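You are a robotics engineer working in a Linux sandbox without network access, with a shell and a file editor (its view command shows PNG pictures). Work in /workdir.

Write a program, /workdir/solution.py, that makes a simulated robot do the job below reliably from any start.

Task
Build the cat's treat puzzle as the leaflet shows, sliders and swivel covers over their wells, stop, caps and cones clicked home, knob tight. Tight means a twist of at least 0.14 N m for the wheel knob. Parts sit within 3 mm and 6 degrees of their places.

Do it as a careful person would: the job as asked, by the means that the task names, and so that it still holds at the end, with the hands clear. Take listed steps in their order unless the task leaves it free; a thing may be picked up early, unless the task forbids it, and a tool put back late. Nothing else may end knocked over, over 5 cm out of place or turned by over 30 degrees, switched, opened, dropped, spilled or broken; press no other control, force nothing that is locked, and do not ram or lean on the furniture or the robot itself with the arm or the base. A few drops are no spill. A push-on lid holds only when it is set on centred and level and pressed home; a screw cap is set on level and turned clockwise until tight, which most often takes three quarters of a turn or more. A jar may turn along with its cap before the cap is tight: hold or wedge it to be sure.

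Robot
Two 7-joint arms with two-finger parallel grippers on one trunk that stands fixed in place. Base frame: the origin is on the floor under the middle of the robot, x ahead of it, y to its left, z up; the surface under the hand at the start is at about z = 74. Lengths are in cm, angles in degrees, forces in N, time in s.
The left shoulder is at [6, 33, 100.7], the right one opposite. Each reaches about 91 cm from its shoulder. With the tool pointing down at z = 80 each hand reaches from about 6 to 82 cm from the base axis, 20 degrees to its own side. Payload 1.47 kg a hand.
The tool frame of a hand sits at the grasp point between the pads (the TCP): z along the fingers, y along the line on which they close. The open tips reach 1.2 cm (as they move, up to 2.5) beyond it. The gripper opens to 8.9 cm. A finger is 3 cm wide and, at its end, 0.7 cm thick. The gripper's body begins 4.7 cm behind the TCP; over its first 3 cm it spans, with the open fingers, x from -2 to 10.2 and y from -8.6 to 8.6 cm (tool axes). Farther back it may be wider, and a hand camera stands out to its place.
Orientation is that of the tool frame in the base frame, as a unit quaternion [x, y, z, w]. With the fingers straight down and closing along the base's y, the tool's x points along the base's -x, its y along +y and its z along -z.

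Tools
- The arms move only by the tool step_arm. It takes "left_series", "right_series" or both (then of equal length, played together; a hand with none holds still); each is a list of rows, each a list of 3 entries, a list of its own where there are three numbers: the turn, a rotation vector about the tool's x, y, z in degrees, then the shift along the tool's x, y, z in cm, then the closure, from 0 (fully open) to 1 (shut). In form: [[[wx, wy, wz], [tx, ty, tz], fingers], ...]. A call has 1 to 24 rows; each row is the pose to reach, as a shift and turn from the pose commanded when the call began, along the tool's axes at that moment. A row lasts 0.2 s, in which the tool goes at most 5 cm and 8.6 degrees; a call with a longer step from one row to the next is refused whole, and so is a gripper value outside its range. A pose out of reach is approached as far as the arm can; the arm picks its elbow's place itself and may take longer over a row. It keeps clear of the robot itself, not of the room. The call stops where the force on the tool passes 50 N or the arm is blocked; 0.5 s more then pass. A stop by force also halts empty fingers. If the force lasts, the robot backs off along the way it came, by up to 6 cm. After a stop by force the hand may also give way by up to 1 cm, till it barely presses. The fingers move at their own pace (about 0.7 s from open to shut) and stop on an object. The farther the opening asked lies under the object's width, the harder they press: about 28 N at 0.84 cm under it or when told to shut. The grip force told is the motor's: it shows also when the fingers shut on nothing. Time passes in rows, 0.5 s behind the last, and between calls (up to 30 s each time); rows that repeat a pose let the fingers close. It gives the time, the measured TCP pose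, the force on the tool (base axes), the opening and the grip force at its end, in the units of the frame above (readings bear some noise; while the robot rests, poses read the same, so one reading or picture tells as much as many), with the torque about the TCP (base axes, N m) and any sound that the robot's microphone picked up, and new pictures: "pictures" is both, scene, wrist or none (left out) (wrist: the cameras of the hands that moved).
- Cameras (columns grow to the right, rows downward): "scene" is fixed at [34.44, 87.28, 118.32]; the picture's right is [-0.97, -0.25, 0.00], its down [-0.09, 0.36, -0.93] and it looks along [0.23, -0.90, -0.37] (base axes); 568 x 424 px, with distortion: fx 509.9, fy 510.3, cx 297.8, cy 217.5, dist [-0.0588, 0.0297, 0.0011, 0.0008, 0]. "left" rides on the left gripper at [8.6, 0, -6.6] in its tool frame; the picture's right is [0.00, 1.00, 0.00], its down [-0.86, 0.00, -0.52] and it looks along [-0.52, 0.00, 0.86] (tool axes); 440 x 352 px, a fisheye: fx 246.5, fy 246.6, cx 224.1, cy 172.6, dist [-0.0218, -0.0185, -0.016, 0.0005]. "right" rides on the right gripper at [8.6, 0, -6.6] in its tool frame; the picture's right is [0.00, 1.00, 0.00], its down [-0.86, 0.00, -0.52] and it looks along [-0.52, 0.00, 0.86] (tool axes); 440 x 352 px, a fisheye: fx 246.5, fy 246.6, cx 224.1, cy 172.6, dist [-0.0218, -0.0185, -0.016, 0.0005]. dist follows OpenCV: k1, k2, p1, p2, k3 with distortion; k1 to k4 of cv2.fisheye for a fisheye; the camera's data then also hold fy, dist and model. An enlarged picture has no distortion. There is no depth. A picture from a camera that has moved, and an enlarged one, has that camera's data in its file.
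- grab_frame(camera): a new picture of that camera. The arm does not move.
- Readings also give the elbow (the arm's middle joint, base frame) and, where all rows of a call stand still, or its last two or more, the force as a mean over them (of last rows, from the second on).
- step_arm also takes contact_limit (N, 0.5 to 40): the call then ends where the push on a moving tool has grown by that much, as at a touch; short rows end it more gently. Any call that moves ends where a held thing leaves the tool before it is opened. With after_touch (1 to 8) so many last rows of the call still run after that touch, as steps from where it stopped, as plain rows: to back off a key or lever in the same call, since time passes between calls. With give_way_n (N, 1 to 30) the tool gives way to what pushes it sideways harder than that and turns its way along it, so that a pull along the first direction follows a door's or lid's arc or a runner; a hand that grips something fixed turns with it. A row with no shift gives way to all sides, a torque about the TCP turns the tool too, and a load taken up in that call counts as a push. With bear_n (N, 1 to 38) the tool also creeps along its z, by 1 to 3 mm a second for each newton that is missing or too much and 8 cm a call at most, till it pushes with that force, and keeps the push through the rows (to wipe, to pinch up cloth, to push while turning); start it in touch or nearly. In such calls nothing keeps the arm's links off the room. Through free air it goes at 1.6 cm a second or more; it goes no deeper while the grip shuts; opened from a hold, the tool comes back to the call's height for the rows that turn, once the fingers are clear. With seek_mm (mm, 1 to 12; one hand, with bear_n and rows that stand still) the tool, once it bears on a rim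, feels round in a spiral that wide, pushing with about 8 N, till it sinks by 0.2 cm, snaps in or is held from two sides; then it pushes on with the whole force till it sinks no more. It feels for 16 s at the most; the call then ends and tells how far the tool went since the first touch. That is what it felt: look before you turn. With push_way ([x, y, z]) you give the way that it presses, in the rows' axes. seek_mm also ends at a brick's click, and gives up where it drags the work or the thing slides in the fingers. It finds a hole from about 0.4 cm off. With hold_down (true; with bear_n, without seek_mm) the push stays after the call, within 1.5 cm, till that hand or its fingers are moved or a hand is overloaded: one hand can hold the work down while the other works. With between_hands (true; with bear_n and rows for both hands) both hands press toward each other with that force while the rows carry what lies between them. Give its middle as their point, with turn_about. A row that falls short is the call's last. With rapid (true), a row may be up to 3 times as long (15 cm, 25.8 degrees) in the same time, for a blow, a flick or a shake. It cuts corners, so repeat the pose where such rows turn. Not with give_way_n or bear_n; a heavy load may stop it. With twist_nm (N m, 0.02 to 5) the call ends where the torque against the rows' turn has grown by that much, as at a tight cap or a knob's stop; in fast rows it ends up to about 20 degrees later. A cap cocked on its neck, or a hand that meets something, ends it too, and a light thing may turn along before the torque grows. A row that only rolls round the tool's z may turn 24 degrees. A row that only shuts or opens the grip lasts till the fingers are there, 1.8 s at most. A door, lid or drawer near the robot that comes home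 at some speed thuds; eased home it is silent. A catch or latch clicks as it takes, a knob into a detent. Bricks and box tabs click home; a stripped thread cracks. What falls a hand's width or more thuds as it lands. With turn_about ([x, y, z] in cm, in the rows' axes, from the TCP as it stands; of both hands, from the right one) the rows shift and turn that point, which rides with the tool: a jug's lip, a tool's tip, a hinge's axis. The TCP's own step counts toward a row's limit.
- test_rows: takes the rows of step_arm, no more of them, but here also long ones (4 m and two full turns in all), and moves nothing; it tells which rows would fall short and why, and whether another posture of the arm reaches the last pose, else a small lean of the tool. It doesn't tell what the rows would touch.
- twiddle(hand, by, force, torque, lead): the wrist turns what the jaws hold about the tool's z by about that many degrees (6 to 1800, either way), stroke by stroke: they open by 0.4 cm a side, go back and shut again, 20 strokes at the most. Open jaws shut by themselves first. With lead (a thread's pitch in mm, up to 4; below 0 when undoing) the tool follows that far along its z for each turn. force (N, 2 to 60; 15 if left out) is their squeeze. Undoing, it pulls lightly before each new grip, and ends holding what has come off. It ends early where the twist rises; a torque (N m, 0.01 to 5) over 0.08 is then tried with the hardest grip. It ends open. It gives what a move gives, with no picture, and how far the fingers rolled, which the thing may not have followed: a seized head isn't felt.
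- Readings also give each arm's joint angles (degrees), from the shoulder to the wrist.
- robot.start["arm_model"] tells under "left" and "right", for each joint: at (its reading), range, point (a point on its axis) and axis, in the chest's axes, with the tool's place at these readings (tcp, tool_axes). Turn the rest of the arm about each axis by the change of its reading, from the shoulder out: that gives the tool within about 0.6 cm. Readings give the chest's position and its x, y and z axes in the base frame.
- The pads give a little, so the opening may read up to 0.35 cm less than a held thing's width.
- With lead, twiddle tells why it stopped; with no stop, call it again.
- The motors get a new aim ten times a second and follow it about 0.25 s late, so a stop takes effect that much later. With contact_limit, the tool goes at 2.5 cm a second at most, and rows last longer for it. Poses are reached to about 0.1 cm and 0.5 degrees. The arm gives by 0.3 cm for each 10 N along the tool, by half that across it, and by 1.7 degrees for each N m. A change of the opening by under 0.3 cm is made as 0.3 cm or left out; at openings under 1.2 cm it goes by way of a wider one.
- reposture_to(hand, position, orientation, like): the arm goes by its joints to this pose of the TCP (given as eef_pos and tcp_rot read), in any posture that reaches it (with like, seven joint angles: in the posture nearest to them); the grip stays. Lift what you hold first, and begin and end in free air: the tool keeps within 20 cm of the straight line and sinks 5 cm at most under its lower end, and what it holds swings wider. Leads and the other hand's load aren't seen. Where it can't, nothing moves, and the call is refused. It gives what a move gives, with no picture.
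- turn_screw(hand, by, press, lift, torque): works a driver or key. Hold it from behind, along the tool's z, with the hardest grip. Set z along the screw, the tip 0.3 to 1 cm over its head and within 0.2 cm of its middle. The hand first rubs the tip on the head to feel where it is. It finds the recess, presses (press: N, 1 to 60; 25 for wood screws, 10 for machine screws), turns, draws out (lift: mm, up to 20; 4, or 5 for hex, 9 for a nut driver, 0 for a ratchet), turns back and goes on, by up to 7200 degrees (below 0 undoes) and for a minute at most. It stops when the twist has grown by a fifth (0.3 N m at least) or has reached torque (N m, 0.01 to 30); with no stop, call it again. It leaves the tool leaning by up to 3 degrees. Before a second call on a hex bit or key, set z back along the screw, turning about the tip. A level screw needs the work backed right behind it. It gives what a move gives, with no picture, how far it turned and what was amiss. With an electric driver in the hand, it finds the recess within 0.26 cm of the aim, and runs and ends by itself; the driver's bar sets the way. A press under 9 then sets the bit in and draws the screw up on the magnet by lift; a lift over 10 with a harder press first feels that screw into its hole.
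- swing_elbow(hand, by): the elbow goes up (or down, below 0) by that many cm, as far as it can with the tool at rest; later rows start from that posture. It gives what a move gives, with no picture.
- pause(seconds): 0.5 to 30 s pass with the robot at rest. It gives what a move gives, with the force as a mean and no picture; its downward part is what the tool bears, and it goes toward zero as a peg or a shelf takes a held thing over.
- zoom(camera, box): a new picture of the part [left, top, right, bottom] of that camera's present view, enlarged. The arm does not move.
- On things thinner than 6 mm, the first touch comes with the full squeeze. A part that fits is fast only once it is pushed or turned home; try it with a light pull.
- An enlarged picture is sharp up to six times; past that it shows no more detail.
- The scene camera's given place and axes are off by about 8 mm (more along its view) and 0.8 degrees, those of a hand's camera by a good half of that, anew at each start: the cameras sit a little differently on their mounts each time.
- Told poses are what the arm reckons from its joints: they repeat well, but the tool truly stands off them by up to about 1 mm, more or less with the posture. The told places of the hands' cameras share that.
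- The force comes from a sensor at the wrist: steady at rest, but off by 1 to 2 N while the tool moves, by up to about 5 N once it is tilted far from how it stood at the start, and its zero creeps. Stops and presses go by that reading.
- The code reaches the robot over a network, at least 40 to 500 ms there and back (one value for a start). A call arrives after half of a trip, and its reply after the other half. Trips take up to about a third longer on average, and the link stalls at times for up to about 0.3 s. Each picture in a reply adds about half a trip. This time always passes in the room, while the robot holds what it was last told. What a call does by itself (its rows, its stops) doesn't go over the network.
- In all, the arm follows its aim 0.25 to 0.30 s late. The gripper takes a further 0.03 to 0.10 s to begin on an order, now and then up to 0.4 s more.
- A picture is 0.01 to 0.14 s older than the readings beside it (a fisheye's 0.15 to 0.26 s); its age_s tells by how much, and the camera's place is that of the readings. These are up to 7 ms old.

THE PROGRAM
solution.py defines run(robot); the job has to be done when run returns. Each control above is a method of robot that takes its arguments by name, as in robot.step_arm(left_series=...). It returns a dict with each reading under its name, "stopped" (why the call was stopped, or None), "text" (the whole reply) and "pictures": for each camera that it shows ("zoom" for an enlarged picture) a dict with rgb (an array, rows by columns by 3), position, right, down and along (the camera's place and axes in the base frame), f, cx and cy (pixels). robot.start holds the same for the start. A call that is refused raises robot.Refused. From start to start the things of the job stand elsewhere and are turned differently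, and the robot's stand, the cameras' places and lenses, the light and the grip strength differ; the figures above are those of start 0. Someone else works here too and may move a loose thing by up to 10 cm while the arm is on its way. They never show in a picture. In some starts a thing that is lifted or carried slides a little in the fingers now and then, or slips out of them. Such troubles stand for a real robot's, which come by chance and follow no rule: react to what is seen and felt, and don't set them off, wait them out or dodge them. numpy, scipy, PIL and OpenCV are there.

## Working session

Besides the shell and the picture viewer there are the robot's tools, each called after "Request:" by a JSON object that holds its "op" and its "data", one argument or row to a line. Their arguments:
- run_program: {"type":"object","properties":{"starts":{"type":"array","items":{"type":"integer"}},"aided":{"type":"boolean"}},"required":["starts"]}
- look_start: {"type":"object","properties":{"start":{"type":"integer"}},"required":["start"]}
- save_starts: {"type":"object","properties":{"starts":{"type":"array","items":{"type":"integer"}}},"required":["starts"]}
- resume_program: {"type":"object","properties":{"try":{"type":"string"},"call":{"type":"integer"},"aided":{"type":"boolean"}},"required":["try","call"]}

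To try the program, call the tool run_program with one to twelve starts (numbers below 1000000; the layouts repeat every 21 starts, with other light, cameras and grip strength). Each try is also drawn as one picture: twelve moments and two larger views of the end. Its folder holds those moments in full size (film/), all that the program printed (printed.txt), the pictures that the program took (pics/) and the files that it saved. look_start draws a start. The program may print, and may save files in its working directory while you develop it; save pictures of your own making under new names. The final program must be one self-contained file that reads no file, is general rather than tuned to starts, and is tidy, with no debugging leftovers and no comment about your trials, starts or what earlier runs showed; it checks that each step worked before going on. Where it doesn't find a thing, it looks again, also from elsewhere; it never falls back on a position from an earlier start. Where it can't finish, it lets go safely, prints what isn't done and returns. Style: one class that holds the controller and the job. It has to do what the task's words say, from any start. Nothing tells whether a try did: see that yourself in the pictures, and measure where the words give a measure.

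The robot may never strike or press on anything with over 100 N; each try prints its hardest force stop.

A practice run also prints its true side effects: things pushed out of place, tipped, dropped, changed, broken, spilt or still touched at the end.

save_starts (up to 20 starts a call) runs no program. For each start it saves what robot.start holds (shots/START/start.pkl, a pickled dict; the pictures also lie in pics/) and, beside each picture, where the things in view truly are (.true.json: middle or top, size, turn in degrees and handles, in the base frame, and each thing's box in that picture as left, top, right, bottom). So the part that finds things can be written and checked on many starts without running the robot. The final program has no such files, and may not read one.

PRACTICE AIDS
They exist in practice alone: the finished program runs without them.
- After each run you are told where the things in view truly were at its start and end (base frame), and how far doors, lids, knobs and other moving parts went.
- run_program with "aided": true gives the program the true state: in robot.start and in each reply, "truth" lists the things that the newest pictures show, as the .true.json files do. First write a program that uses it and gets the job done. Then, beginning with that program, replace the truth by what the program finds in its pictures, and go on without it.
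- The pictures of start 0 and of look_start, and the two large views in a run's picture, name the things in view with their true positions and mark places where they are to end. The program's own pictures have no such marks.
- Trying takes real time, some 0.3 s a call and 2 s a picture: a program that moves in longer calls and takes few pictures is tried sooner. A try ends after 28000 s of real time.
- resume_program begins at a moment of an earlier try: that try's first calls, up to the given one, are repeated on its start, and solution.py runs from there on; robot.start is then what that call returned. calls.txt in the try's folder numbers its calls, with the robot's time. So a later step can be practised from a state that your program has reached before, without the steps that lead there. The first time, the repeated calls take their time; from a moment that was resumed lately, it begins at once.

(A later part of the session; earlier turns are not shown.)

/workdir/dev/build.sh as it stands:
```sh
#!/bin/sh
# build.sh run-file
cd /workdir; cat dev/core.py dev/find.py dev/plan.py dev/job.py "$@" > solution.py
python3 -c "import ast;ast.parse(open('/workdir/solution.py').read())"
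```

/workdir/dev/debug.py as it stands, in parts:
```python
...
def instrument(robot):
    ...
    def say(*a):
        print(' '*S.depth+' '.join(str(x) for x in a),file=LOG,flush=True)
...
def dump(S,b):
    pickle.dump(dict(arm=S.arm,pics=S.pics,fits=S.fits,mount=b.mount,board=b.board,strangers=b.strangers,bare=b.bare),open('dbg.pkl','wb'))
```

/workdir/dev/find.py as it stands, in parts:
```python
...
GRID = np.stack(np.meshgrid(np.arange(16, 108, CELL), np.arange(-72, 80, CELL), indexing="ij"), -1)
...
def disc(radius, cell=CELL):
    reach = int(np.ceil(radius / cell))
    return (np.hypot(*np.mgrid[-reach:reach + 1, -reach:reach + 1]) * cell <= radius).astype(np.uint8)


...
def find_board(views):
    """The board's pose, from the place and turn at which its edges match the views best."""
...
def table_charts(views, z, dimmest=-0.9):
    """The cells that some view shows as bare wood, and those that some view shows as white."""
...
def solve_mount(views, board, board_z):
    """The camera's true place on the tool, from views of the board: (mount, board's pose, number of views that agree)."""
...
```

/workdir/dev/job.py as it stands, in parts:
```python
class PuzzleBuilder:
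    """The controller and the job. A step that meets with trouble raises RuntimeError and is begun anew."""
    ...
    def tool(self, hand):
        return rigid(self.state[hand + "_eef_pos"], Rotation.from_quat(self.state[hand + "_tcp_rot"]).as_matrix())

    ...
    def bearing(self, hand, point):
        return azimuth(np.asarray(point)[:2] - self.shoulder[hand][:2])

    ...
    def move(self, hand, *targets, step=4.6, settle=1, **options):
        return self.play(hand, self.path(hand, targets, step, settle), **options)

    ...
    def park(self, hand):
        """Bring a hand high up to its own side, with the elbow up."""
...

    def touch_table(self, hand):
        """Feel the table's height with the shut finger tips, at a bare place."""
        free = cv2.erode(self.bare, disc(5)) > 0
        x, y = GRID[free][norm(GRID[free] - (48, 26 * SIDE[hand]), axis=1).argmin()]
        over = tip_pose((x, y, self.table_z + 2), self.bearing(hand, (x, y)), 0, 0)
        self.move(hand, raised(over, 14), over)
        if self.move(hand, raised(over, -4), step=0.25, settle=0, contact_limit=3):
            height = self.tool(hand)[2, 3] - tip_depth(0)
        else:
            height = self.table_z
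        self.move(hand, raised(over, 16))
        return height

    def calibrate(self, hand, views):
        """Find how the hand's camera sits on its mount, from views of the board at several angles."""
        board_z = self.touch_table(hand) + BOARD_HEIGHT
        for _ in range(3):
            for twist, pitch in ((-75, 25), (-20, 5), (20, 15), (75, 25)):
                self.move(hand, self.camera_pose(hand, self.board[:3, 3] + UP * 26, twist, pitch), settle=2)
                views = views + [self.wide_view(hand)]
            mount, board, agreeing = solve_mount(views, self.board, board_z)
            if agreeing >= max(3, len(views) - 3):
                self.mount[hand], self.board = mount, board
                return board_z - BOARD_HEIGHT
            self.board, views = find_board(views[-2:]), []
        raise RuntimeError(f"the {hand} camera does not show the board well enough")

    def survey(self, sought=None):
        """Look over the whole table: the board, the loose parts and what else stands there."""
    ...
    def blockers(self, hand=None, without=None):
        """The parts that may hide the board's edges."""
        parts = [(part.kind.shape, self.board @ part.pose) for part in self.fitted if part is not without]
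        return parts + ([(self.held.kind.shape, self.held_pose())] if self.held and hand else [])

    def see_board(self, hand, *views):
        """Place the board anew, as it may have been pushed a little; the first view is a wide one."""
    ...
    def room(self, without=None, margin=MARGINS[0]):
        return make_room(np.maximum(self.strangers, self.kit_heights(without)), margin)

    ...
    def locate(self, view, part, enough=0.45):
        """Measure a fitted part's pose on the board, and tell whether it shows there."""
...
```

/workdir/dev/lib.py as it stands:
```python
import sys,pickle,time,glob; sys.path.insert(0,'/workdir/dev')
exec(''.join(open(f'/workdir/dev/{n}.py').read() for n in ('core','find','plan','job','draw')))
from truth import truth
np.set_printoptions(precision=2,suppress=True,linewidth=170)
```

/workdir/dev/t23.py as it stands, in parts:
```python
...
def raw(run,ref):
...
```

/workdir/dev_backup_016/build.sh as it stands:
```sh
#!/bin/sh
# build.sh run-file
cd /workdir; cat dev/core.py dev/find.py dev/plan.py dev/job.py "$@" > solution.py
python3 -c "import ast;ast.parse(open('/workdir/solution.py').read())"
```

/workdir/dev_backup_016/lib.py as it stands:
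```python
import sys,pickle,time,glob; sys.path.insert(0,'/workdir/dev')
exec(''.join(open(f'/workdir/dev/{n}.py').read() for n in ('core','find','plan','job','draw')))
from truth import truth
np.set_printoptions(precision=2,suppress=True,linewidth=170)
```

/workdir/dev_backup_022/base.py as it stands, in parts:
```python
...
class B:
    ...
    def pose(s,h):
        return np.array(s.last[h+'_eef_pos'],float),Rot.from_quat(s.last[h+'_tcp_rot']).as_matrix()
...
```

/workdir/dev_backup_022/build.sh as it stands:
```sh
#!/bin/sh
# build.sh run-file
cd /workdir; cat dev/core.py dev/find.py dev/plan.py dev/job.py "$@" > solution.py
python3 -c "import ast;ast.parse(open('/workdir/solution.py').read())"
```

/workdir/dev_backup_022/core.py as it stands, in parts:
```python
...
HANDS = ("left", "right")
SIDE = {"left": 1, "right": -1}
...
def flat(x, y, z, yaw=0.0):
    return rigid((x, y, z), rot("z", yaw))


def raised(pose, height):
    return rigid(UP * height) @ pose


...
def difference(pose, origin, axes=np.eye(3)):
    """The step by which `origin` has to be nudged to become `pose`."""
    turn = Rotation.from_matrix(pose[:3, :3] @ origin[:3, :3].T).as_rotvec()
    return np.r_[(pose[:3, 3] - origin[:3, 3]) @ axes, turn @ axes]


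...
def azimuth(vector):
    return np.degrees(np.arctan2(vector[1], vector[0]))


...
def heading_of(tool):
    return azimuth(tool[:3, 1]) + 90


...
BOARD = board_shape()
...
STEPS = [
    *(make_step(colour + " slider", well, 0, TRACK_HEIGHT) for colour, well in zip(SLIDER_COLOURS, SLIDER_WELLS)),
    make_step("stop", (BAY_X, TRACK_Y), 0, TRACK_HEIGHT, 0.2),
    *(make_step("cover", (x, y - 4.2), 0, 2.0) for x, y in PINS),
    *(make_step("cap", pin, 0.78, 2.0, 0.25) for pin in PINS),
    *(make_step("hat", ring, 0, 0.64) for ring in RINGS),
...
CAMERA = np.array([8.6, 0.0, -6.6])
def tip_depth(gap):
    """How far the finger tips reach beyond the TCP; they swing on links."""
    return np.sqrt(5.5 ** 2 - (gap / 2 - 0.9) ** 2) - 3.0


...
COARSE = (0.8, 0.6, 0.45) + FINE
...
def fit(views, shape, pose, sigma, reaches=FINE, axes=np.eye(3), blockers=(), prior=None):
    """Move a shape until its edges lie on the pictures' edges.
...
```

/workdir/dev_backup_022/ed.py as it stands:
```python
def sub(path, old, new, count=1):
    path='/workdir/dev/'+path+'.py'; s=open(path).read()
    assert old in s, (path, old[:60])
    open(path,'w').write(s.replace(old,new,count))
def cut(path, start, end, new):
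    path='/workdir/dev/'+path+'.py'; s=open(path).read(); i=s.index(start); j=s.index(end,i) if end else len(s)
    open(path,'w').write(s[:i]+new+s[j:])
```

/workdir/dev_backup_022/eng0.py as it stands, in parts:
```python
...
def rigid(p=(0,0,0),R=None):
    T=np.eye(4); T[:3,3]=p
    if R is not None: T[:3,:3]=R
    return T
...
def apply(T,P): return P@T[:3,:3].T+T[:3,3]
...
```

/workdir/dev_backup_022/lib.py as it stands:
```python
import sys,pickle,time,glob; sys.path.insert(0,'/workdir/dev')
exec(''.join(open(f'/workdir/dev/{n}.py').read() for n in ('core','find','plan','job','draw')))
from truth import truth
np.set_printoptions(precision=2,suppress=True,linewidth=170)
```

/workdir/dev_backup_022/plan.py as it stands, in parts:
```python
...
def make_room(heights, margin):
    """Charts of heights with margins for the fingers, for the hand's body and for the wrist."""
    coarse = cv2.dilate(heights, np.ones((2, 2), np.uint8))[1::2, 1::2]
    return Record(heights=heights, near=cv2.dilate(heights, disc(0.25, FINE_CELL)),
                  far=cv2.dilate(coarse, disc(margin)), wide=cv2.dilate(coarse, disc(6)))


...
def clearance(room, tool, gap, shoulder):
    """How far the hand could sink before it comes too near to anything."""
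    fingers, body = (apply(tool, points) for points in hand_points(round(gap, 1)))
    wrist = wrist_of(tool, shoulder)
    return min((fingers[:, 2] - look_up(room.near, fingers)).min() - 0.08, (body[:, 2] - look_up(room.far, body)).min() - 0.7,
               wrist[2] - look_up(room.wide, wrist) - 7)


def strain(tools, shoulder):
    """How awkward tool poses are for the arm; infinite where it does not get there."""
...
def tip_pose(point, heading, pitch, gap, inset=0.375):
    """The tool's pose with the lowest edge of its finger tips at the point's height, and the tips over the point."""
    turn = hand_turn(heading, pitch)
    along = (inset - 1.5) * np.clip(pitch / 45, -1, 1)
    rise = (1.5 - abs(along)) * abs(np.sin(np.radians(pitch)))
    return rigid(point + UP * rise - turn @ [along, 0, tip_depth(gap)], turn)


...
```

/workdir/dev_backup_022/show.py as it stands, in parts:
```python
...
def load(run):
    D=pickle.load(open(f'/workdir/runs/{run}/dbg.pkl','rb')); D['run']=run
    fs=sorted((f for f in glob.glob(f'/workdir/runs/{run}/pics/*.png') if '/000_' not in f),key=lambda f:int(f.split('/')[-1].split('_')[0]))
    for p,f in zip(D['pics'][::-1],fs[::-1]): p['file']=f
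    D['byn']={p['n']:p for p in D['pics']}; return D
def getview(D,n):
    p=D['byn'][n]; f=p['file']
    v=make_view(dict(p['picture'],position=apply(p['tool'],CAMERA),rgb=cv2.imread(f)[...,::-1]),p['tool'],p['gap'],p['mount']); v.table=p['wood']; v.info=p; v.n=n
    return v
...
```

```bash
cd /workdir; grep calib runs/025_start46/log.txt; cat > dev/t26.py <<'E'
exec(open("/workdir/dev/t23.py").read().rsplit("if __name__",1)[0])
D,F,get=raw('024_start46','025_start46'); M=dict(D['mount']); z=D['pics'][-1]['z']
ns=sorted(F)[:20]; print([(n,F[n].split('_')[-1][0]) for n in ns])
hand=lambda n:F[n].split('_')[-1][:-4]
for h in HANDS: D['mount'][h]=np.eye(4)
V={h:[get(n,h,0) for n in ns if hand(n)==h][:8] for h in HANDS}
board=find_board(V['left'][:4]+V['right'][:4])
for h in HANDS[::-1]:
    m,board,ag=solve_mount(V[h],board,z+2.2); d=difference(m@rigid(CAMERA),rigid(CAMERA)); print(h,d[:3],np.degrees(d[3:]),board[:3,3],ag); D['mount'][h]=m
b=PuzzleBuilder.__new__(PuzzleBuilder); b.table_z=z; b.held=None
true=flat(55.6,-7.92,z+2.2,175.1); b.fitted=[Record(kind=s.kind,pose=s.pose.copy(),step=s,fast=True) for s in STEPS[:11]]; b.board=true
for n in (486,512,515,518,521,536,539,542,545,560,563,653,656):
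    c,w=get(n,'left'),get(n+1,'left'); ray=c.camera[:3,:3]@np.r_[(c.size/2-c.middle)/c.focal,1]; pt=c.camera[:3,3]+ray*(z+2.2+1.58-c.camera[2,3])/ray[2]
    print(n,'tool',apply(inv(true),c.tool@np.array([0,0,6.5,1])@np.eye(4)[:,:3])-STEPS[10].pose[:3,3],'%.1f'%heading_of(c.tool),'zoom at',(apply(inv(true),pt)-STEPS[10].pose[:3,3])[:2])
E
python3 dev/t26.py
```

```text
calib right z 73.98 [-0.24 0.50 -0.04][0.3 -0.6 0.2] [55.48 -8.05 76.19]
calib left z 74.02 [-0.57 0.36 0.36][-0.2 0.3 -0.1] [55.57 -7.97 76.22]
[(4, 'l'), (6, 'l'), (8, 'l'), (10, 'l'), (13, 'r'), (15, 'r'), (17, 'r'), (19, 'r'), (24, 'r'), (26, 'r'), (28, 'r'), (30, 'r'), (36, 'l'), (38, 'l'), (40, 'l'), (42, 'l'), (45, 'z'), (51, 'z'), (52, 'l'), (54, 'z')]
right [-0.16  0.63 -0.03] [ 0.28 -0.58  0.18] [55.53 -8.17 76.2 ] 8
left [-0.6   0.41  0.38] [-0.2   0.36 -0.15] [55.59 -8.03 76.2 ] 8
486 tool [-1.45  1.4  -1.12] -50.1 zoom at [ 0.42 -0.1 ]
512 tool [ 0.42 -0.35  3.62] -50.2 zoom at [0.24 0.17]
515 tool [ 0.44 -0.27  3.06] -50.2 zoom at [0.2  0.26]
518 tool [ 0.37 -0.31  3.07] -50.2 zoom at [0.21 0.24]
521 tool [ 0.45 -0.28  3.08] -50.2 zoom at [0.22 0.19]
536 tool [ 0.62 -0.12  3.13] -50.3 zoom at [0.47 0.29]
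539 tool [ 0.43 -0.3   3.11] -49.8 zoom at [0.22 0.21]
542 tool [ 0.4  -0.34  3.1 ] -49.8 zoom at [0.21 0.22]
545 tool [ 0.43 -0.31  3.13] -49.8 zoom at [0.18 0.23]
560 tool [ 0.62 -0.2   2.99] -49.9 zoom at [0.46 0.26]
563 tool [ 0.43 -0.34  3.11] -49.4 zoom at [0.15 0.19]
653 tool [ 0.53 -0.25  3.11] -58.4 zoom at [0.48 0.29]
656 tool [ 0.28 -0.43  3.28] -65.7 zoom at [0.23 0.17]
```

```bash
cd /workdir; cat >> dev/t26.py <<'E'
print('--')
for n in (512,539,653,656):
    c,w=get(n,'left'),get(n+1,'left'); out=[]
    for dx in (-.4,-.25,0,.25):
        b.board=true@flat(dx,.15,0); b.see_board('left',w,c); sh=fit([w,c],BOARD,b.board,(.01,)*6,(.05,),blockers=b.blockers()).share
        d=difference(b.board,true,true[:3,:3]); p=b.fitted[10]; p.pose=rigid((.35,.1,0))@p.step.pose; b.locate(c,p); out.append('%s %.1f %.2f cap %s'%(d[:3],np.degrees(d[5]),sh,(p.pose-p.step.pose)[:2,3])); p.pose=p.step.pose.copy()
    print(n,' | '.join(out))
for ns_ in ((528,530),(552,554)):
    ns_=[k for k in sorted(F) if ns_[0]-3<k<ns_[1]+3 and 'zoom' not in F[k]]; vs=[get(k,hand(k),0) for k in ns_]
    r=fit(vs,BOARD,true,(1,1,.02,.01,.01,3),COARSE); print(ns_,hand(ns_[0]),difference(r.pose,true,true[:3,:3])[:3],r.share)
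E
python3 dev/t26.py | sed -n '/^--/,$p'
```

```text
--
512 [ 0.07  0.14 -0.  ] -0.1 0.72 cap [0.05 0.  ] | [ 0.07  0.14 -0.  ] -0.1 0.72 cap [0.05 0.  ] | [ 0.07  0.14 -0.01] -0.0 0.72 cap [0.05 0.  ] | [0.08 0.14 0.  ] -0.0 0.72 cap [0.04 0.  ]
539 [ 0.06  0.13 -0.01] -0.0 0.73 cap [ 0.06 -0.01] | [ 0.06  0.13 -0.01] -0.0 0.73 cap [ 0.06 -0.01] | [ 0.06  0.13 -0.01] -0.0 0.73 cap [ 0.06 -0.01] | [ 0.07  0.13 -0.  ] -0.0 0.73 cap [ 0.04 -0.01]
653 [ 0.05  0.12 -0.02] -0.1 0.75 cap [ 0.06 -0.01] | [ 0.05  0.12 -0.02] -0.1 0.75 cap [ 0.06 -0.01] | [ 0.05  0.12 -0.02] -0.1 0.75 cap [ 0.06 -0.01] | [ 0.06  0.12 -0.02] -0.1 0.75 cap [ 0.05 -0.01]
656 [ 0.05  0.11 -0.02] -0.0 0.79 cap [ 0.05 -0.01] | [ 0.05  0.11 -0.02] -0.0 0.78 cap [ 0.05 -0.01] | [ 0.05  0.11 -0.02] -0.0 0.79 cap [ 0.05 -0.01] | [ 0.05  0.11 -0.02] -0.0 0.79 cap [ 0.04 -0.01]
[528, 530] right [ 0.06  0.25 -0.01] 0.609549324967907
[552, 554] right [ 0.07  0.25 -0.01] 0.6145256492909129
```

```bash
cd /workdir; cat > dev/t27.py <<'E'
exec(open("/workdir/dev/t23.py").read().rsplit("if __name__",1)[0])
D,F,get=raw('024_start46','025_start46'); hand=lambda n:F[n].split('_')[-1][:-4]
for n in (24,26,36,38,528,530,552): print(n,hand(n),apply(get(n,hand(n),0).tool,CAMERA))
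for n in (24,26,36,38):
    p=D['byn'][n]; print('ref',n,apply(p['tool'],CAMERA))
print(open('/workdir/runs/024_start46/calls.txt').read().split('\n')[19:36]); print(open('/workdir/runs/025_start46/calls.txt').read().split('\n')[19:36])
E
python3 dev/t27.py; grep -n '#2[0-3] \|#3[2-5] ' runs/025_start46/log.txt | head
```

```text
24 right [ 56.04  -7.48 102.13]
26 right [ 55.99  -7.61 102.24]
36 left [ 55.67  -8.15 102.29]
38 left [ 55.45  -8.   102.16]
528 right [ 62.55  -8.76 101.27]
530 right [ 48.65  -7.52 101.26]
552 right [ 62.59  -8.74 101.24]
ref 24 [ 56.04  -7.61 102.02]
ref 26 [ 56.03  -7.65 102.2 ]
ref 36 [ 55.41  -8.09 102.19]
ref 38 [ 55.58  -8.02 102.18]
['20 33.1 s step_arm', '21 35.7 s step_arm', '22 37.4 s step_arm', '23 40.0 s step_arm', '24 40.1 s grab_frame', '25 42.8 s step_arm', '26 42.9 s grab_frame', '27 45.2 s step_arm', '28 45.3 s grab_frame', '29 48.1 s step_arm', '30 48.2 s grab_frame', '31 55.0 s reposture_to', '32 57.6 s step_arm', '33 59.8 s step_arm', '34 61.5 s step_arm', '35 65.3 s step_arm', '36 65.4 s grab_frame']
['20 33.1 s step_arm', '21 35.7 s step_arm', '22 37.3 s step_arm', '23 40.0 s step_arm', '24 40.1 s grab_frame', '25 42.8 s step_arm', '26 42.9 s grab_frame', '27 45.2 s step_arm', '28 45.3 s grab_frame', '29 48.0 s step_arm', '30 48.1 s grab_frame', '31 54.7 s reposture_to', '32 57.4 s step_arm', '33 60.1 s step_arm', '34 61.8 s step_arm', '35 65.6 s step_arm', '36 65.7 s grab_frame']
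6: #21 r step contact=3 [47.23 -25.13 76.41] F [0.2 -0.1 0.0] Tz 0.00 gap 0.00 TOUCH 
9: #33 l step contact=3 [44.04 28.45 76.45] F [-0.1 -0.1 0.0] Tz 0.01 gap 0.00 TOUCH 
```

```bash
cd /workdir; python3 - <<'E'
import cv2,numpy as np,glob
d='/workdir/runs/024_start46/film/'
ims=[cv2.imread(d+f) for f in ('00_0s.png','01_55s.png','02_115s.png')]; print(ims[0].shape)
h,w=ims[0].shape[:2]
cv2.imwrite('/workdir/v/a.png',np.hstack([cv2.resize(i[int(h*.5):,int(w*.15):int(w*.75)],None,fx=1.4,fy=1.4,interpolation=cv2.INTER_CUBIC) for i in ims]))
E
grep -h calib runs/02[0135]_start*/log.txt | awk '{print $4}' | sort -n | tr '\n' ' '
```

```text
(400, 640, 3)
73.92 73.94 73.95 73.96 73.96 73.98 73.98 73.98 73.99 73.99 73.99 73.99 73.99 74.00 74.00 74.00 74.00 74.00 74.01 74.01 74.01 74.01 74.01 74.01 74.01 74.01 74.01 74.01 74.01 74.02 74.02 74.02 74.02 74.02 74.02 74.03 74.03 74.03 74.04 74.04 74.04 74.04 74.04 74.04 74.04 74.04 74.06 74.08 
```

View /workdir/v/a.png

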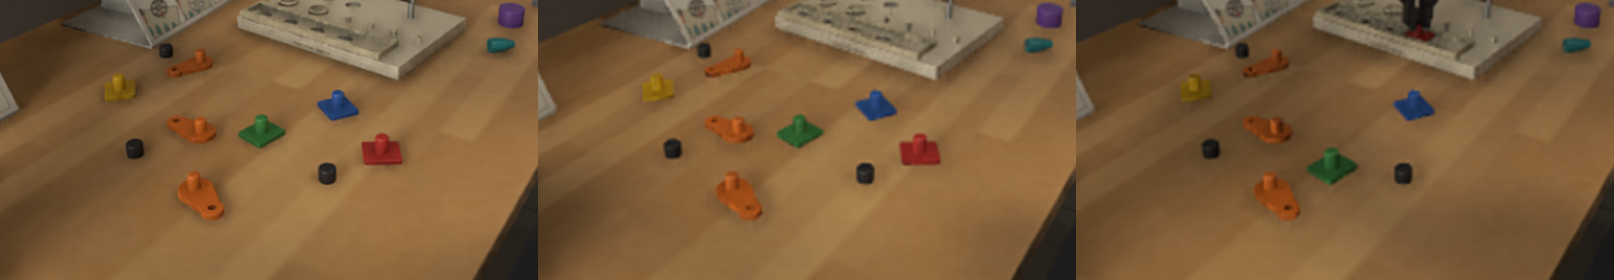

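```bash
cd /workdir; python3 - <<'E'
import re,glob,collections
c=collections.Counter(); worst=[]
for f in sorted(glob.glob('runs/02[015]_start*/log.txt')):
    for blk in open(f).read().split('\n== ')[1:5]:
        n=blk.count('grip_anew'); c[n]+=1
        if n>3: worst.append((n,f,blk[:14]))
print(sorted(c.items())); print(sorted(worst)[-6:])
E
for s in 42 54; do awk '{printf "%s", ($4=="zoom"?" Z"$1"("$2") ":($4=="grab_frame"?"G":($4=="reposture_to"?"R":($4=="step_arm"?".":"-"))))}' runs/024_start$s/calls.txt | cut -c44-480; echo; done
cat > dev/t28.py <<'E'
exec(open('/workdir/dev/show.py').read().split("if __name__")[0])
import os
seen=set()
for d in sorted(glob.glob('/workdir/runs/0[12]*_start*/dbg.pkl'))[::-1]:
    run=d.split('/')[-2]; s=int(run.split('start')[1])%21
    if s in seen: continue
    try: D=load(run); vs=[getview(D,p['n']) for p in D['pics'][:8]]
    except Exception as e: continue
    if any(v.fisheye is None for v in vs): continue
    seen.add(s)
    for v in vs: v.table=D['pics'][-1]['wood']
    bare,_=table_charts(vs,74.); out=[]
    for hand in HANDS:
        places=GRID[cv2.erode(bare,disc(5))>0]; sh=np.array([6,33*SIDE[hand],100.7]); room=make_room(D['strangers'],1.3); room.near=room.near*0
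        for _ in range(4):
            x,y=places[norm(places-(48,26*SIDE[hand]),axis=1).argmin()]; places=places[norm(places-(x,y),axis=1)>6]
            t=tip_pose((x,y,74),azimuth(np.array([x,y])-sh[:2]),0,0); out.append('(%.0f,%.0f)%.0f/%.1f'%(x,y,clearance(room,t,0,sh),strain(t,sh)))
    print(s,' '.join(out))
E
python3 dev/t28.py
```

```text
[(1, 58), (2, 9), (3, 8), (4, 1)]
[(4, 'runs/021_start33/log.txt', 'green slider #')]
. Z45(91.1) ..... Z51(102.6) G. Z54(104.4) G............... Z71(130.6) G. Z74(135.0) ..... Z80(145.8) G. Z83(147.5) G..........................................-...R..G.G..R. Z141(230.1) G.......... Z153(245.9) G. Z156(250.4) ..... Z162(261.4) G. Z165(263.2) G............. Z180(283.3) G. Z183(287.0) ..... Z189(297.1) G. Z192(298.9) G......... Z203(313.4) G.R. Z208(323.1) ..... Z214(334.2) G. Z217(335.9) G.............. Z233(357.3) G. 

. Z45(102.0) ..... Z51(115.7) G. Z54(118.2) G..........................................-...R..G.G..R. Z112(214.0) G............ Z126(237.8) G. Z129(241.4) ..... Z135(254.4) G. Z138(257.0) G............. Z153(282.4) G. Z156(287.5) ..... Z162(301.3) G. Z165(303.7) G................... Z186(336.2) G. Z189(342.0) .G.G.G. Z197(354.6) ..... Z203(367.9) G. Z206(370.3) G......... Z217(387.2) G. Z220(390.5) ..... Z226(402.9) G. Z229(405.3) G.

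12 (46,26)5/0.0 (48,20)5/0.0 (41,29)5/0.7 (53,16)5/0.0 (47,-26)5/0.0 (48,-20)5/0.0 (51,-31)5/0.0 (42,-23)5/0.1
4 (44,28)5/0.1 (43,22)5/0.1 (56,21)5/0.0 (43,34)5/0.4 (47,-25)5/0.0 (43,-30)5/0.2 (42,-22)5/0.2 (56,-30)5/0.0
0 (51,27)5/0.0 (49,21)5/0.0 (47,32)5/0.0 (43,19)5/0.1 (48,-24)5/0.0 (54,-26)5/0.0 (41,-27)5/0.7 (53,-20)5/0.0
6 (48,26)5/0.0 (52,21)5/0.0 (43,22)5/0.1 (53,30)5/0.0 (46,-30)5/0.1 (43,-25)5/0.2 (52,-31)5/0.0 (46,-19)5/0.0
2 (49,28)5/0.0 (43,28)5/0.2 (46,33)5/0.1 (51,19)5/0.0 (51,-31)5/0.0 (44,-31)5/0.1 (54,-26)5/0.0 (41,-22)5/0.5
11 (48,26)5/0.0 (43,30)5/0.2 (46,20)5/0.0 (54,28)5/0.0 (48,-28)5/0.0 (44,-22)5/0.1 (42,-28)5/0.6 (51,-32)5/0.0
10 (47,24)5/0.0 (44,30)5/0.1 (52,22)5/0.0 (41,25)5/0.6 (48,-26)5/0.0 (48,-32)5/0.0 (53,-22)5/0.0 (43,-22)5/0.1
7 (48,26)5/0.0 (43,30)5/0.2 (42,24)5/0.2 (56,30)5/0.0 (48,-26)5/0.0 (52,-31)5/0.0 (43,-22)5/0.1 (49,-20)5/0.0
20 (48,26)5/0.0 (48,20)5/0.0 (43,30)5/0.2 (42,24)5/0.2 (52,-28)5/0.0 (47,-31)5/0.0 (41,-29)5/0.8 (52,-34)5/0.0
19 (48,26)5/0.0 (53,22)5/0.0 (43,30)5/0.2 (49,32)5/0.0 (48,-26)5/0.0 (44,-31)5/0.1 (53,-22)5/0.0 (43,-22)5/0.1
18 (48,26)5/0.0 (48,20)5/0.0 (53,30)5/0.0 (43,30)5/0.2 (48,-26)5/0.0 (53,-30)5/0.0 (43,-30)5/0.2 (59,-28)5/0.0
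8 (48,26)5/0.0 (44,30)5/0.2 (49,20)5/0.0 (49,32)5/0.0 (44,-23)5/0.1 (53,-25)5/0.0 (41,-28)5/0.8 (55,-31)5/0.0
5 (47,26)5/0.0 (44,31)5/0.1 (43,21)5/0.1 (41,26)5/0.7 (48,-26)5/0.0 (43,-30)5/0.2 (53,-22)5/0.0 (43,-22)5/0.1
3 (48,26)5/0.0 (52,21)5/0.0 (43,30)5/0.2 (54,27)5/0.0 (48,-26)5/0.0 (48,-32)5/0.0 (43,-22)5/0.1 (54,-26)5/0.0
1 (47,25)5/0.0 (53,24)5/0.0 (45,31)5/0.1 (42,22)5/0.3 (44,-28)5/0.1 (49,-32)5/0.0 (44,-22)5/0.1 (55,-29)5/0.0
15 (55,34)5/0.0 (41,35)5/0.9 (37,28)5/1.8 (39,18)5/0.5 (50,-24)5/0.0 (51,-30)5/0.0 (46,-20)5/0.0 (56,-27)5/0.0
17 (48,26)5/0.0 (53,30)5/0.0 (43,30)5/0.2 (55,24)5/0.0 (48,-26)5/0.0 (48,-32)5/0.0 (43,-22)5/0.1 (49,-20)5/0.0
16 (48,26)5/0.0 (44,21)5/0.1 (53,22)5/0.0 (43,30)5/0.2 (48,-26)5/0.0 (50,-32)5/0.0 (50,-20)5/0.0 (44,-31)5/0.1
14 (48,26)5/0.0 (48,20)5/0.0 (54,26)5/0.0 (45,31)5/0.1 (48,-26)5/0.0 (44,-31)5/0.1 (42,-25)5/0.3 (54,-25)5/0.0
13 (48,26)5/0.0 (43,22)5/0.1 (53,30)5/0.0 (43,30)5/0.2 (51,-24)5/0.0 (52,-30)5/0.0 (46,-20)5/0.0 (57,-25)5/0.0
9 (50,26)5/0.0 (48,32)5/0.0 (44,20)5/0.1 (53,21)5/0.0 (48,-24)5/0.0 (45,-32)5/0.1 (54,-23)5/0.0 (43,-20)5/0.1
```

```bash
cd /workdir; python3 - <<'E'
exec(open('/workdir/dev/ed.py').read())
cut('job','    def touch_table(self, hand):','    def calibrate(self, hand, views):','''    def touch_table(self, hand):
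        """Feel the table's height with the shut finger tips at bare places, until two agree: something may have been put on one."""
        places, heights = GRID[cv2.erode(self.bare, disc(5)) > 0], []
        for _ in range(5):
            x, y = places[norm(places - (48, 26 * SIDE[hand]), axis=1).argmin()]
            places = places[norm(places - (x, y), axis=1) > 6]
            over = tip_pose((x, y, self.table_z + 4.5), self.bearing(hand, (x, y)), 0, 0)
            self.move(hand, raised(over, 10), over)
            if self.move(hand, raised(over, -6), step=0.26, settle=0, contact_limit=3):
                heights = sorted([*heights, self.tool(hand)[2, 3] - tip_depth(0)])
            self.move(hand, raised(over, 10))
            if len(heights) > 1 and heights[1] - heights[0] < 0.15:
                return np.mean(heights[:2])
        raise RuntimeError(f"the {hand} hand does not feel the table")

''')
E
grep -n "table_z\b" dev/job.py | head -5; cat dev/run_survey.py; grep -h -A3 'contact=3 ' runs/02[01]_start*/log.txt | grep calib | wc -l
```

```text
15:        self.table_z = TABLE_Z
136:        room.near = np.maximum(room.far + 0.9, self.table_z + 3.2)
164:        tool, spot = self.tool(hand), rigid((36, 40 * SIDE[hand], self.table_z + 34), hand_turn(0, 0))
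170:            clear = raised(tool, max(0, self.table_z + 13 - tool[2, 3]))
171:            self.sweep(hand, clear, rigid(pull + UP * max(0, self.table_z + 24 - clear[2, 3])) @ clear, spot)
def run(robot):
    S=instrument(robot); b=PuzzleBuilder(robot); t=time.time()
    try:
        for hand in HANDS: b.park(hand)
        b.survey(); b.wide_view('left'); print(len(b.loose))
    except Exception: S.say(traceback.format_exc()); print('CRASH')
    finally:
        S.say('END calls',S.n,'real %.0f cpu %.0f'%(time.time()-t,time.process_time())); dump(S,b)
32
```

```bash
cd /workdir; cat > dev/run_touch.py <<'E'
def run(robot):
    S=instrument(robot); b=PuzzleBuilder(robot); t=time.time(); P=PuzzleBuilder; ot=P.touch_table
    def touch(self,hand):
        keep=self.bare; self.bare=np.ones_like(keep); r=ot(self,hand); self.bare=keep; return r
    P.touch_table=touch
    try:
        for hand in HANDS: b.park(hand)
        b.survey(); print(len(b.loose),'z %.2f'%b.table_z)
    except Exception: S.say(traceback.format_exc()); print('CRASH')
    finally:
        S.say('END calls',S.n,'real %.0f cpu %.0f'%(time.time()-t,time.process_time())); dump(S,b)
E
sh dev/build.sh dev/debug.py dev/run_touch.py
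```

```text
(no output)
```

Request:
{"op": "run_program", "data": {
  "starts": [46,48]
}}

```text
start 46: the program ran to its end; ended at 115 s after 57 calls; force stops 0; side effects: none; picture: runs/026_start46/film.png
truly, at the start (base frame, cm): puzzle board middle [55.6, -8.0, 77.0], turned 175.0 degrees; red slider middle [35.4, 20.7, 75.3], turned 123.0 degrees; yellow slider middle [72.4, 25.9, 75.3], turned 46.0 degrees; green slider middle [49.8, 24.5, 75.3], turned -12.0 degrees; blue slider middle [44.9, 14.6, 75.3], turned 57.0 degrees; swivel cover middle [57.8, 28.3, 75.2], turned -92.0 degrees; swivel cover middle [47.7, 38.1, 75.2], turned 66.0 degrees; swivel cover middle [68.8, 15.7, 75.2], turned -20.0 degrees; treat hat middle [34.4, -23.8, 75.4], turned 89.0 degrees; treat hat middle [80.5, -33.0, 75.4], turned 119.0 degrees; treat wheel middle [65.9, -40.1, 75.3], turned -95.0 degrees; track stop middle [31.6, -35.1, 75.3], turned 98.0 degrees; pin cap middle [38.4, 28.0, 74.8], turned 6.0 degrees; pin cap middle [74.7, 14.3, 74.8], turned 66.0 degrees; pin cap middle [60.1, 35.5, 74.8], turned 16.0 degrees; paw cone middle [80.4, -44.7, 75.1], turned -139.0 degrees
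truly, at the end (base frame, cm): puzzle board middle [55.6, -8.0, 77.0], turned 175.0 degrees; red slider middle [35.4, 20.7, 75.3], turned 123.0 degrees; yellow slider middle [72.4, 25.9, 75.3], turned 46.0 degrees; green slider middle [49.9, 24.4, 75.3], turned -12.0 degrees; blue slider middle [44.9, 14.6, 75.3], turned 57.0 degrees; swivel cover middle [57.8, 28.3, 75.2], turned -92.0 degrees; swivel cover middle [47.7, 38.1, 75.2], turned 66.0 degrees; swivel cover middle [68.8, 15.7, 75.2], turned -20.0 degrees; treat hat middle [34.4, -23.8, 75.4], turned 89.0 degrees; treat hat middle [80.5, -33.0, 75.4], turned 119.0 degrees; treat wheel middle [65.9, -40.1, 75.3], turned -95.0 degrees; track stop middle [31.6, -35.1, 75.3], turned 98.0 degrees; pin cap middle [38.4, 28.0, 74.8], turned 6.0 degrees; pin cap middle [74.7, 14.3, 74.8], turned 66.0 degrees; pin cap middle [60.1, 35.5, 74.8], turned 16.0 degrees; paw cone middle [80.4, -44.7, 75.1], turned -139.0 degrees
19 z 74.01

start 48: the program ran to its end; ended at 115 s after 54 calls; force stops 0; side effects: none; picture: runs/026_start48/film.png
truly, at the start (base frame, cm): puzzle board middle [66.0, 4.5, 77.0], turned -90.0 degrees; red slider middle [69.2, 34.2, 75.3], turned 124.0 degrees; yellow slider middle [75.0, 25.6, 75.3], turned 24.0 degrees; green slider middle [46.2, 16.1, 75.3], turned -66.0 degrees; blue slider middle [46.2, 39.8, 75.3], turned -105.0 degrees; swivel cover middle [36.9, 27.5, 75.2], turned 103.0 degrees; swivel cover middle [92.0, 30.8, 75.2], turned -119.0 degrees; swivel cover middle [37.9, 13.6, 75.2], turned -24.0 degrees; treat hat middle [45.4, 4.2, 75.4], turned -4.0 degrees; treat hat middle [50.2, -24.5, 75.4], turned 147.0 degrees; treat wheel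 middle [58.9, -24.9, 75.3], turned 179.0 degrees; track stop middle [36.0, -9.7, 75.3], turned 77.0 degrees; pin cap middle [64.5, 47.1, 74.8], turned -126.0 degrees; pin cap middle [67.5, 28.5, 74.8], turned 75.0 degrees; pin cap middle [73.2, 50.6, 74.8], turned 24.0 degrees; paw cone middle [70.9, -15.6, 75.1], turned 62.0 degrees
truly, at the end (base frame, cm): puzzle board middle [66.0, 4.5, 77.0], turned -90.0 degrees; red slider middle [69.2, 34.2, 75.3], turned 124.0 degrees; yellow slider middle [75.0, 25.6, 75.3], turned 24.0 degrees; green slider middle [46.2, 16.1, 75.3], turned -66.0 degrees; blue slider middle [46.2, 39.8, 75.3], turned -105.0 degrees; swivel cover middle [36.9, 27.5, 75.2], turned 103.0 degrees; swivel cover middle [92.0, 30.8, 75.2], turned -119.0 degrees; swivel cover middle [37.9, 13.6, 75.2], turned -24.0 degrees; treat hat middle [45.4, 4.2, 75.4], turned -4.0 degrees; treat hat middle [50.3, -24.4, 75.4], turned 147.0 degrees; treat wheel middle [58.9, -24.9, 75.3], turned 179.0 degrees; track stop middle [36.0, -9.7, 75.3], turned 77.0 degrees; pin cap middle [64.5, 47.1, 74.8], turned -126.0 degrees; pin cap middle [67.5, 28.5, 74.8], turned 75.0 degrees; pin cap middle [73.2, 50.6, 74.8], turned 24.0 degrees; paw cone middle [70.9, -15.6, 75.1], turned 62.0 degrees
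19 z 74.01
```

```bash
cd /workdir; cp dev/sol_024.py solution.py; grep -hE 'contact=3|calib|!!|REFUSED' runs/026_start*/log.txt | cut -c1-130
```

```text
 #21 r step contact=3 [47.98 -26.00 76.44] F [0.2 0.0 0.5] Tz -0.01 gap 0.00 TOUCH 
 #24 r step contact=3 [48.02 -31.99 78.21] F [0.0 -0.1 0.2] Tz 0.00 gap 0.00 TOUCH 
 #27 r step contact=3 [52.95 -22.38 77.64] F [0.0 0.7 2.5] Tz 0.00 gap 0.00 TOUCH 
 #30 r step contact=3 [43.27 -22.38 76.41] F [-0.1 -0.3 0.6] Tz 0.00 gap 0.00 TOUCH 
calib right z 74.00 [-0.23 0.52 -0.04][0.3 -0.6 0.2] [55.49 -8.05 76.20]
 #42 l step contact=3 [48.08 26.01 77.04] F [-0.3 0.1 0.0] Tz 0.00 gap 0.00 TOUCH 
 #45 l step contact=3 [48.05 19.98 76.46] F [0.1 -0.4 -0.1] Tz 0.00 gap 0.00 TOUCH 
 #48 l step contact=3 [52.82 29.60 76.45] F [-0.1 -0.3 0.1] Tz 0.00 gap 0.00 TOUCH 
calib left z 74.03 [-0.60 0.36 0.34][-0.2 0.3 -0.1] [55.57 -7.96 76.23]
 #21 r step contact=3 [47.92 -26.01 79.25] F [0.0 0.3 0.2] Tz 0.01 gap 0.00 TOUCH 
 #24 r step contact=3 [47.97 -31.97 76.44] F [-0.2 0.0 0.6] Tz 0.00 gap 0.00 TOUCH 
 #27 r step contact=3 [52.88 -22.35 79.25] F [-0.7 0.2 0.6] Tz -0.01 gap 0.00 TOUCH 
 #30 r step contact=3 [43.25 -22.40 76.45] F [-0.7 -0.3 0.7] Tz 0.00 gap 0.00 TOUCH 
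calib right z 74.02 [0.56 0.14 -1.01][0.1 0.3 0.4] [65.94 4.50 76.22]
 #42 l step contact=3 [48.01 26.01 76.43] F [-0.2 0.0 1.3] Tz 0.00 gap 0.00 TOUCH 
 #45 l step contact=3 [48.07 20.08 76.42] F [-0.1 0.0 0.7] Tz -0.01 gap 0.00 TOUCH 
calib left z 74.00 [0.15 -0.03 -0.90][-0.2 0.6 -0.1] [65.95 4.56 76.20]
```

```bash
cd /workdir; sh dev/build.sh dev/run_final.py; cp solution.py dev/sol_027.py; diff dev/sol_024.py solution.py | wc -l; tail -8 solution.py
```

```text
26
            self.let_go()
        for hand in HANDS:
            self.park(hand)
        print("Not done: " + ", ".join(step.kind.name for step in undone) if undone else "The puzzle is built.")


def run(robot):
    PuzzleBuilder(robot).build()
```

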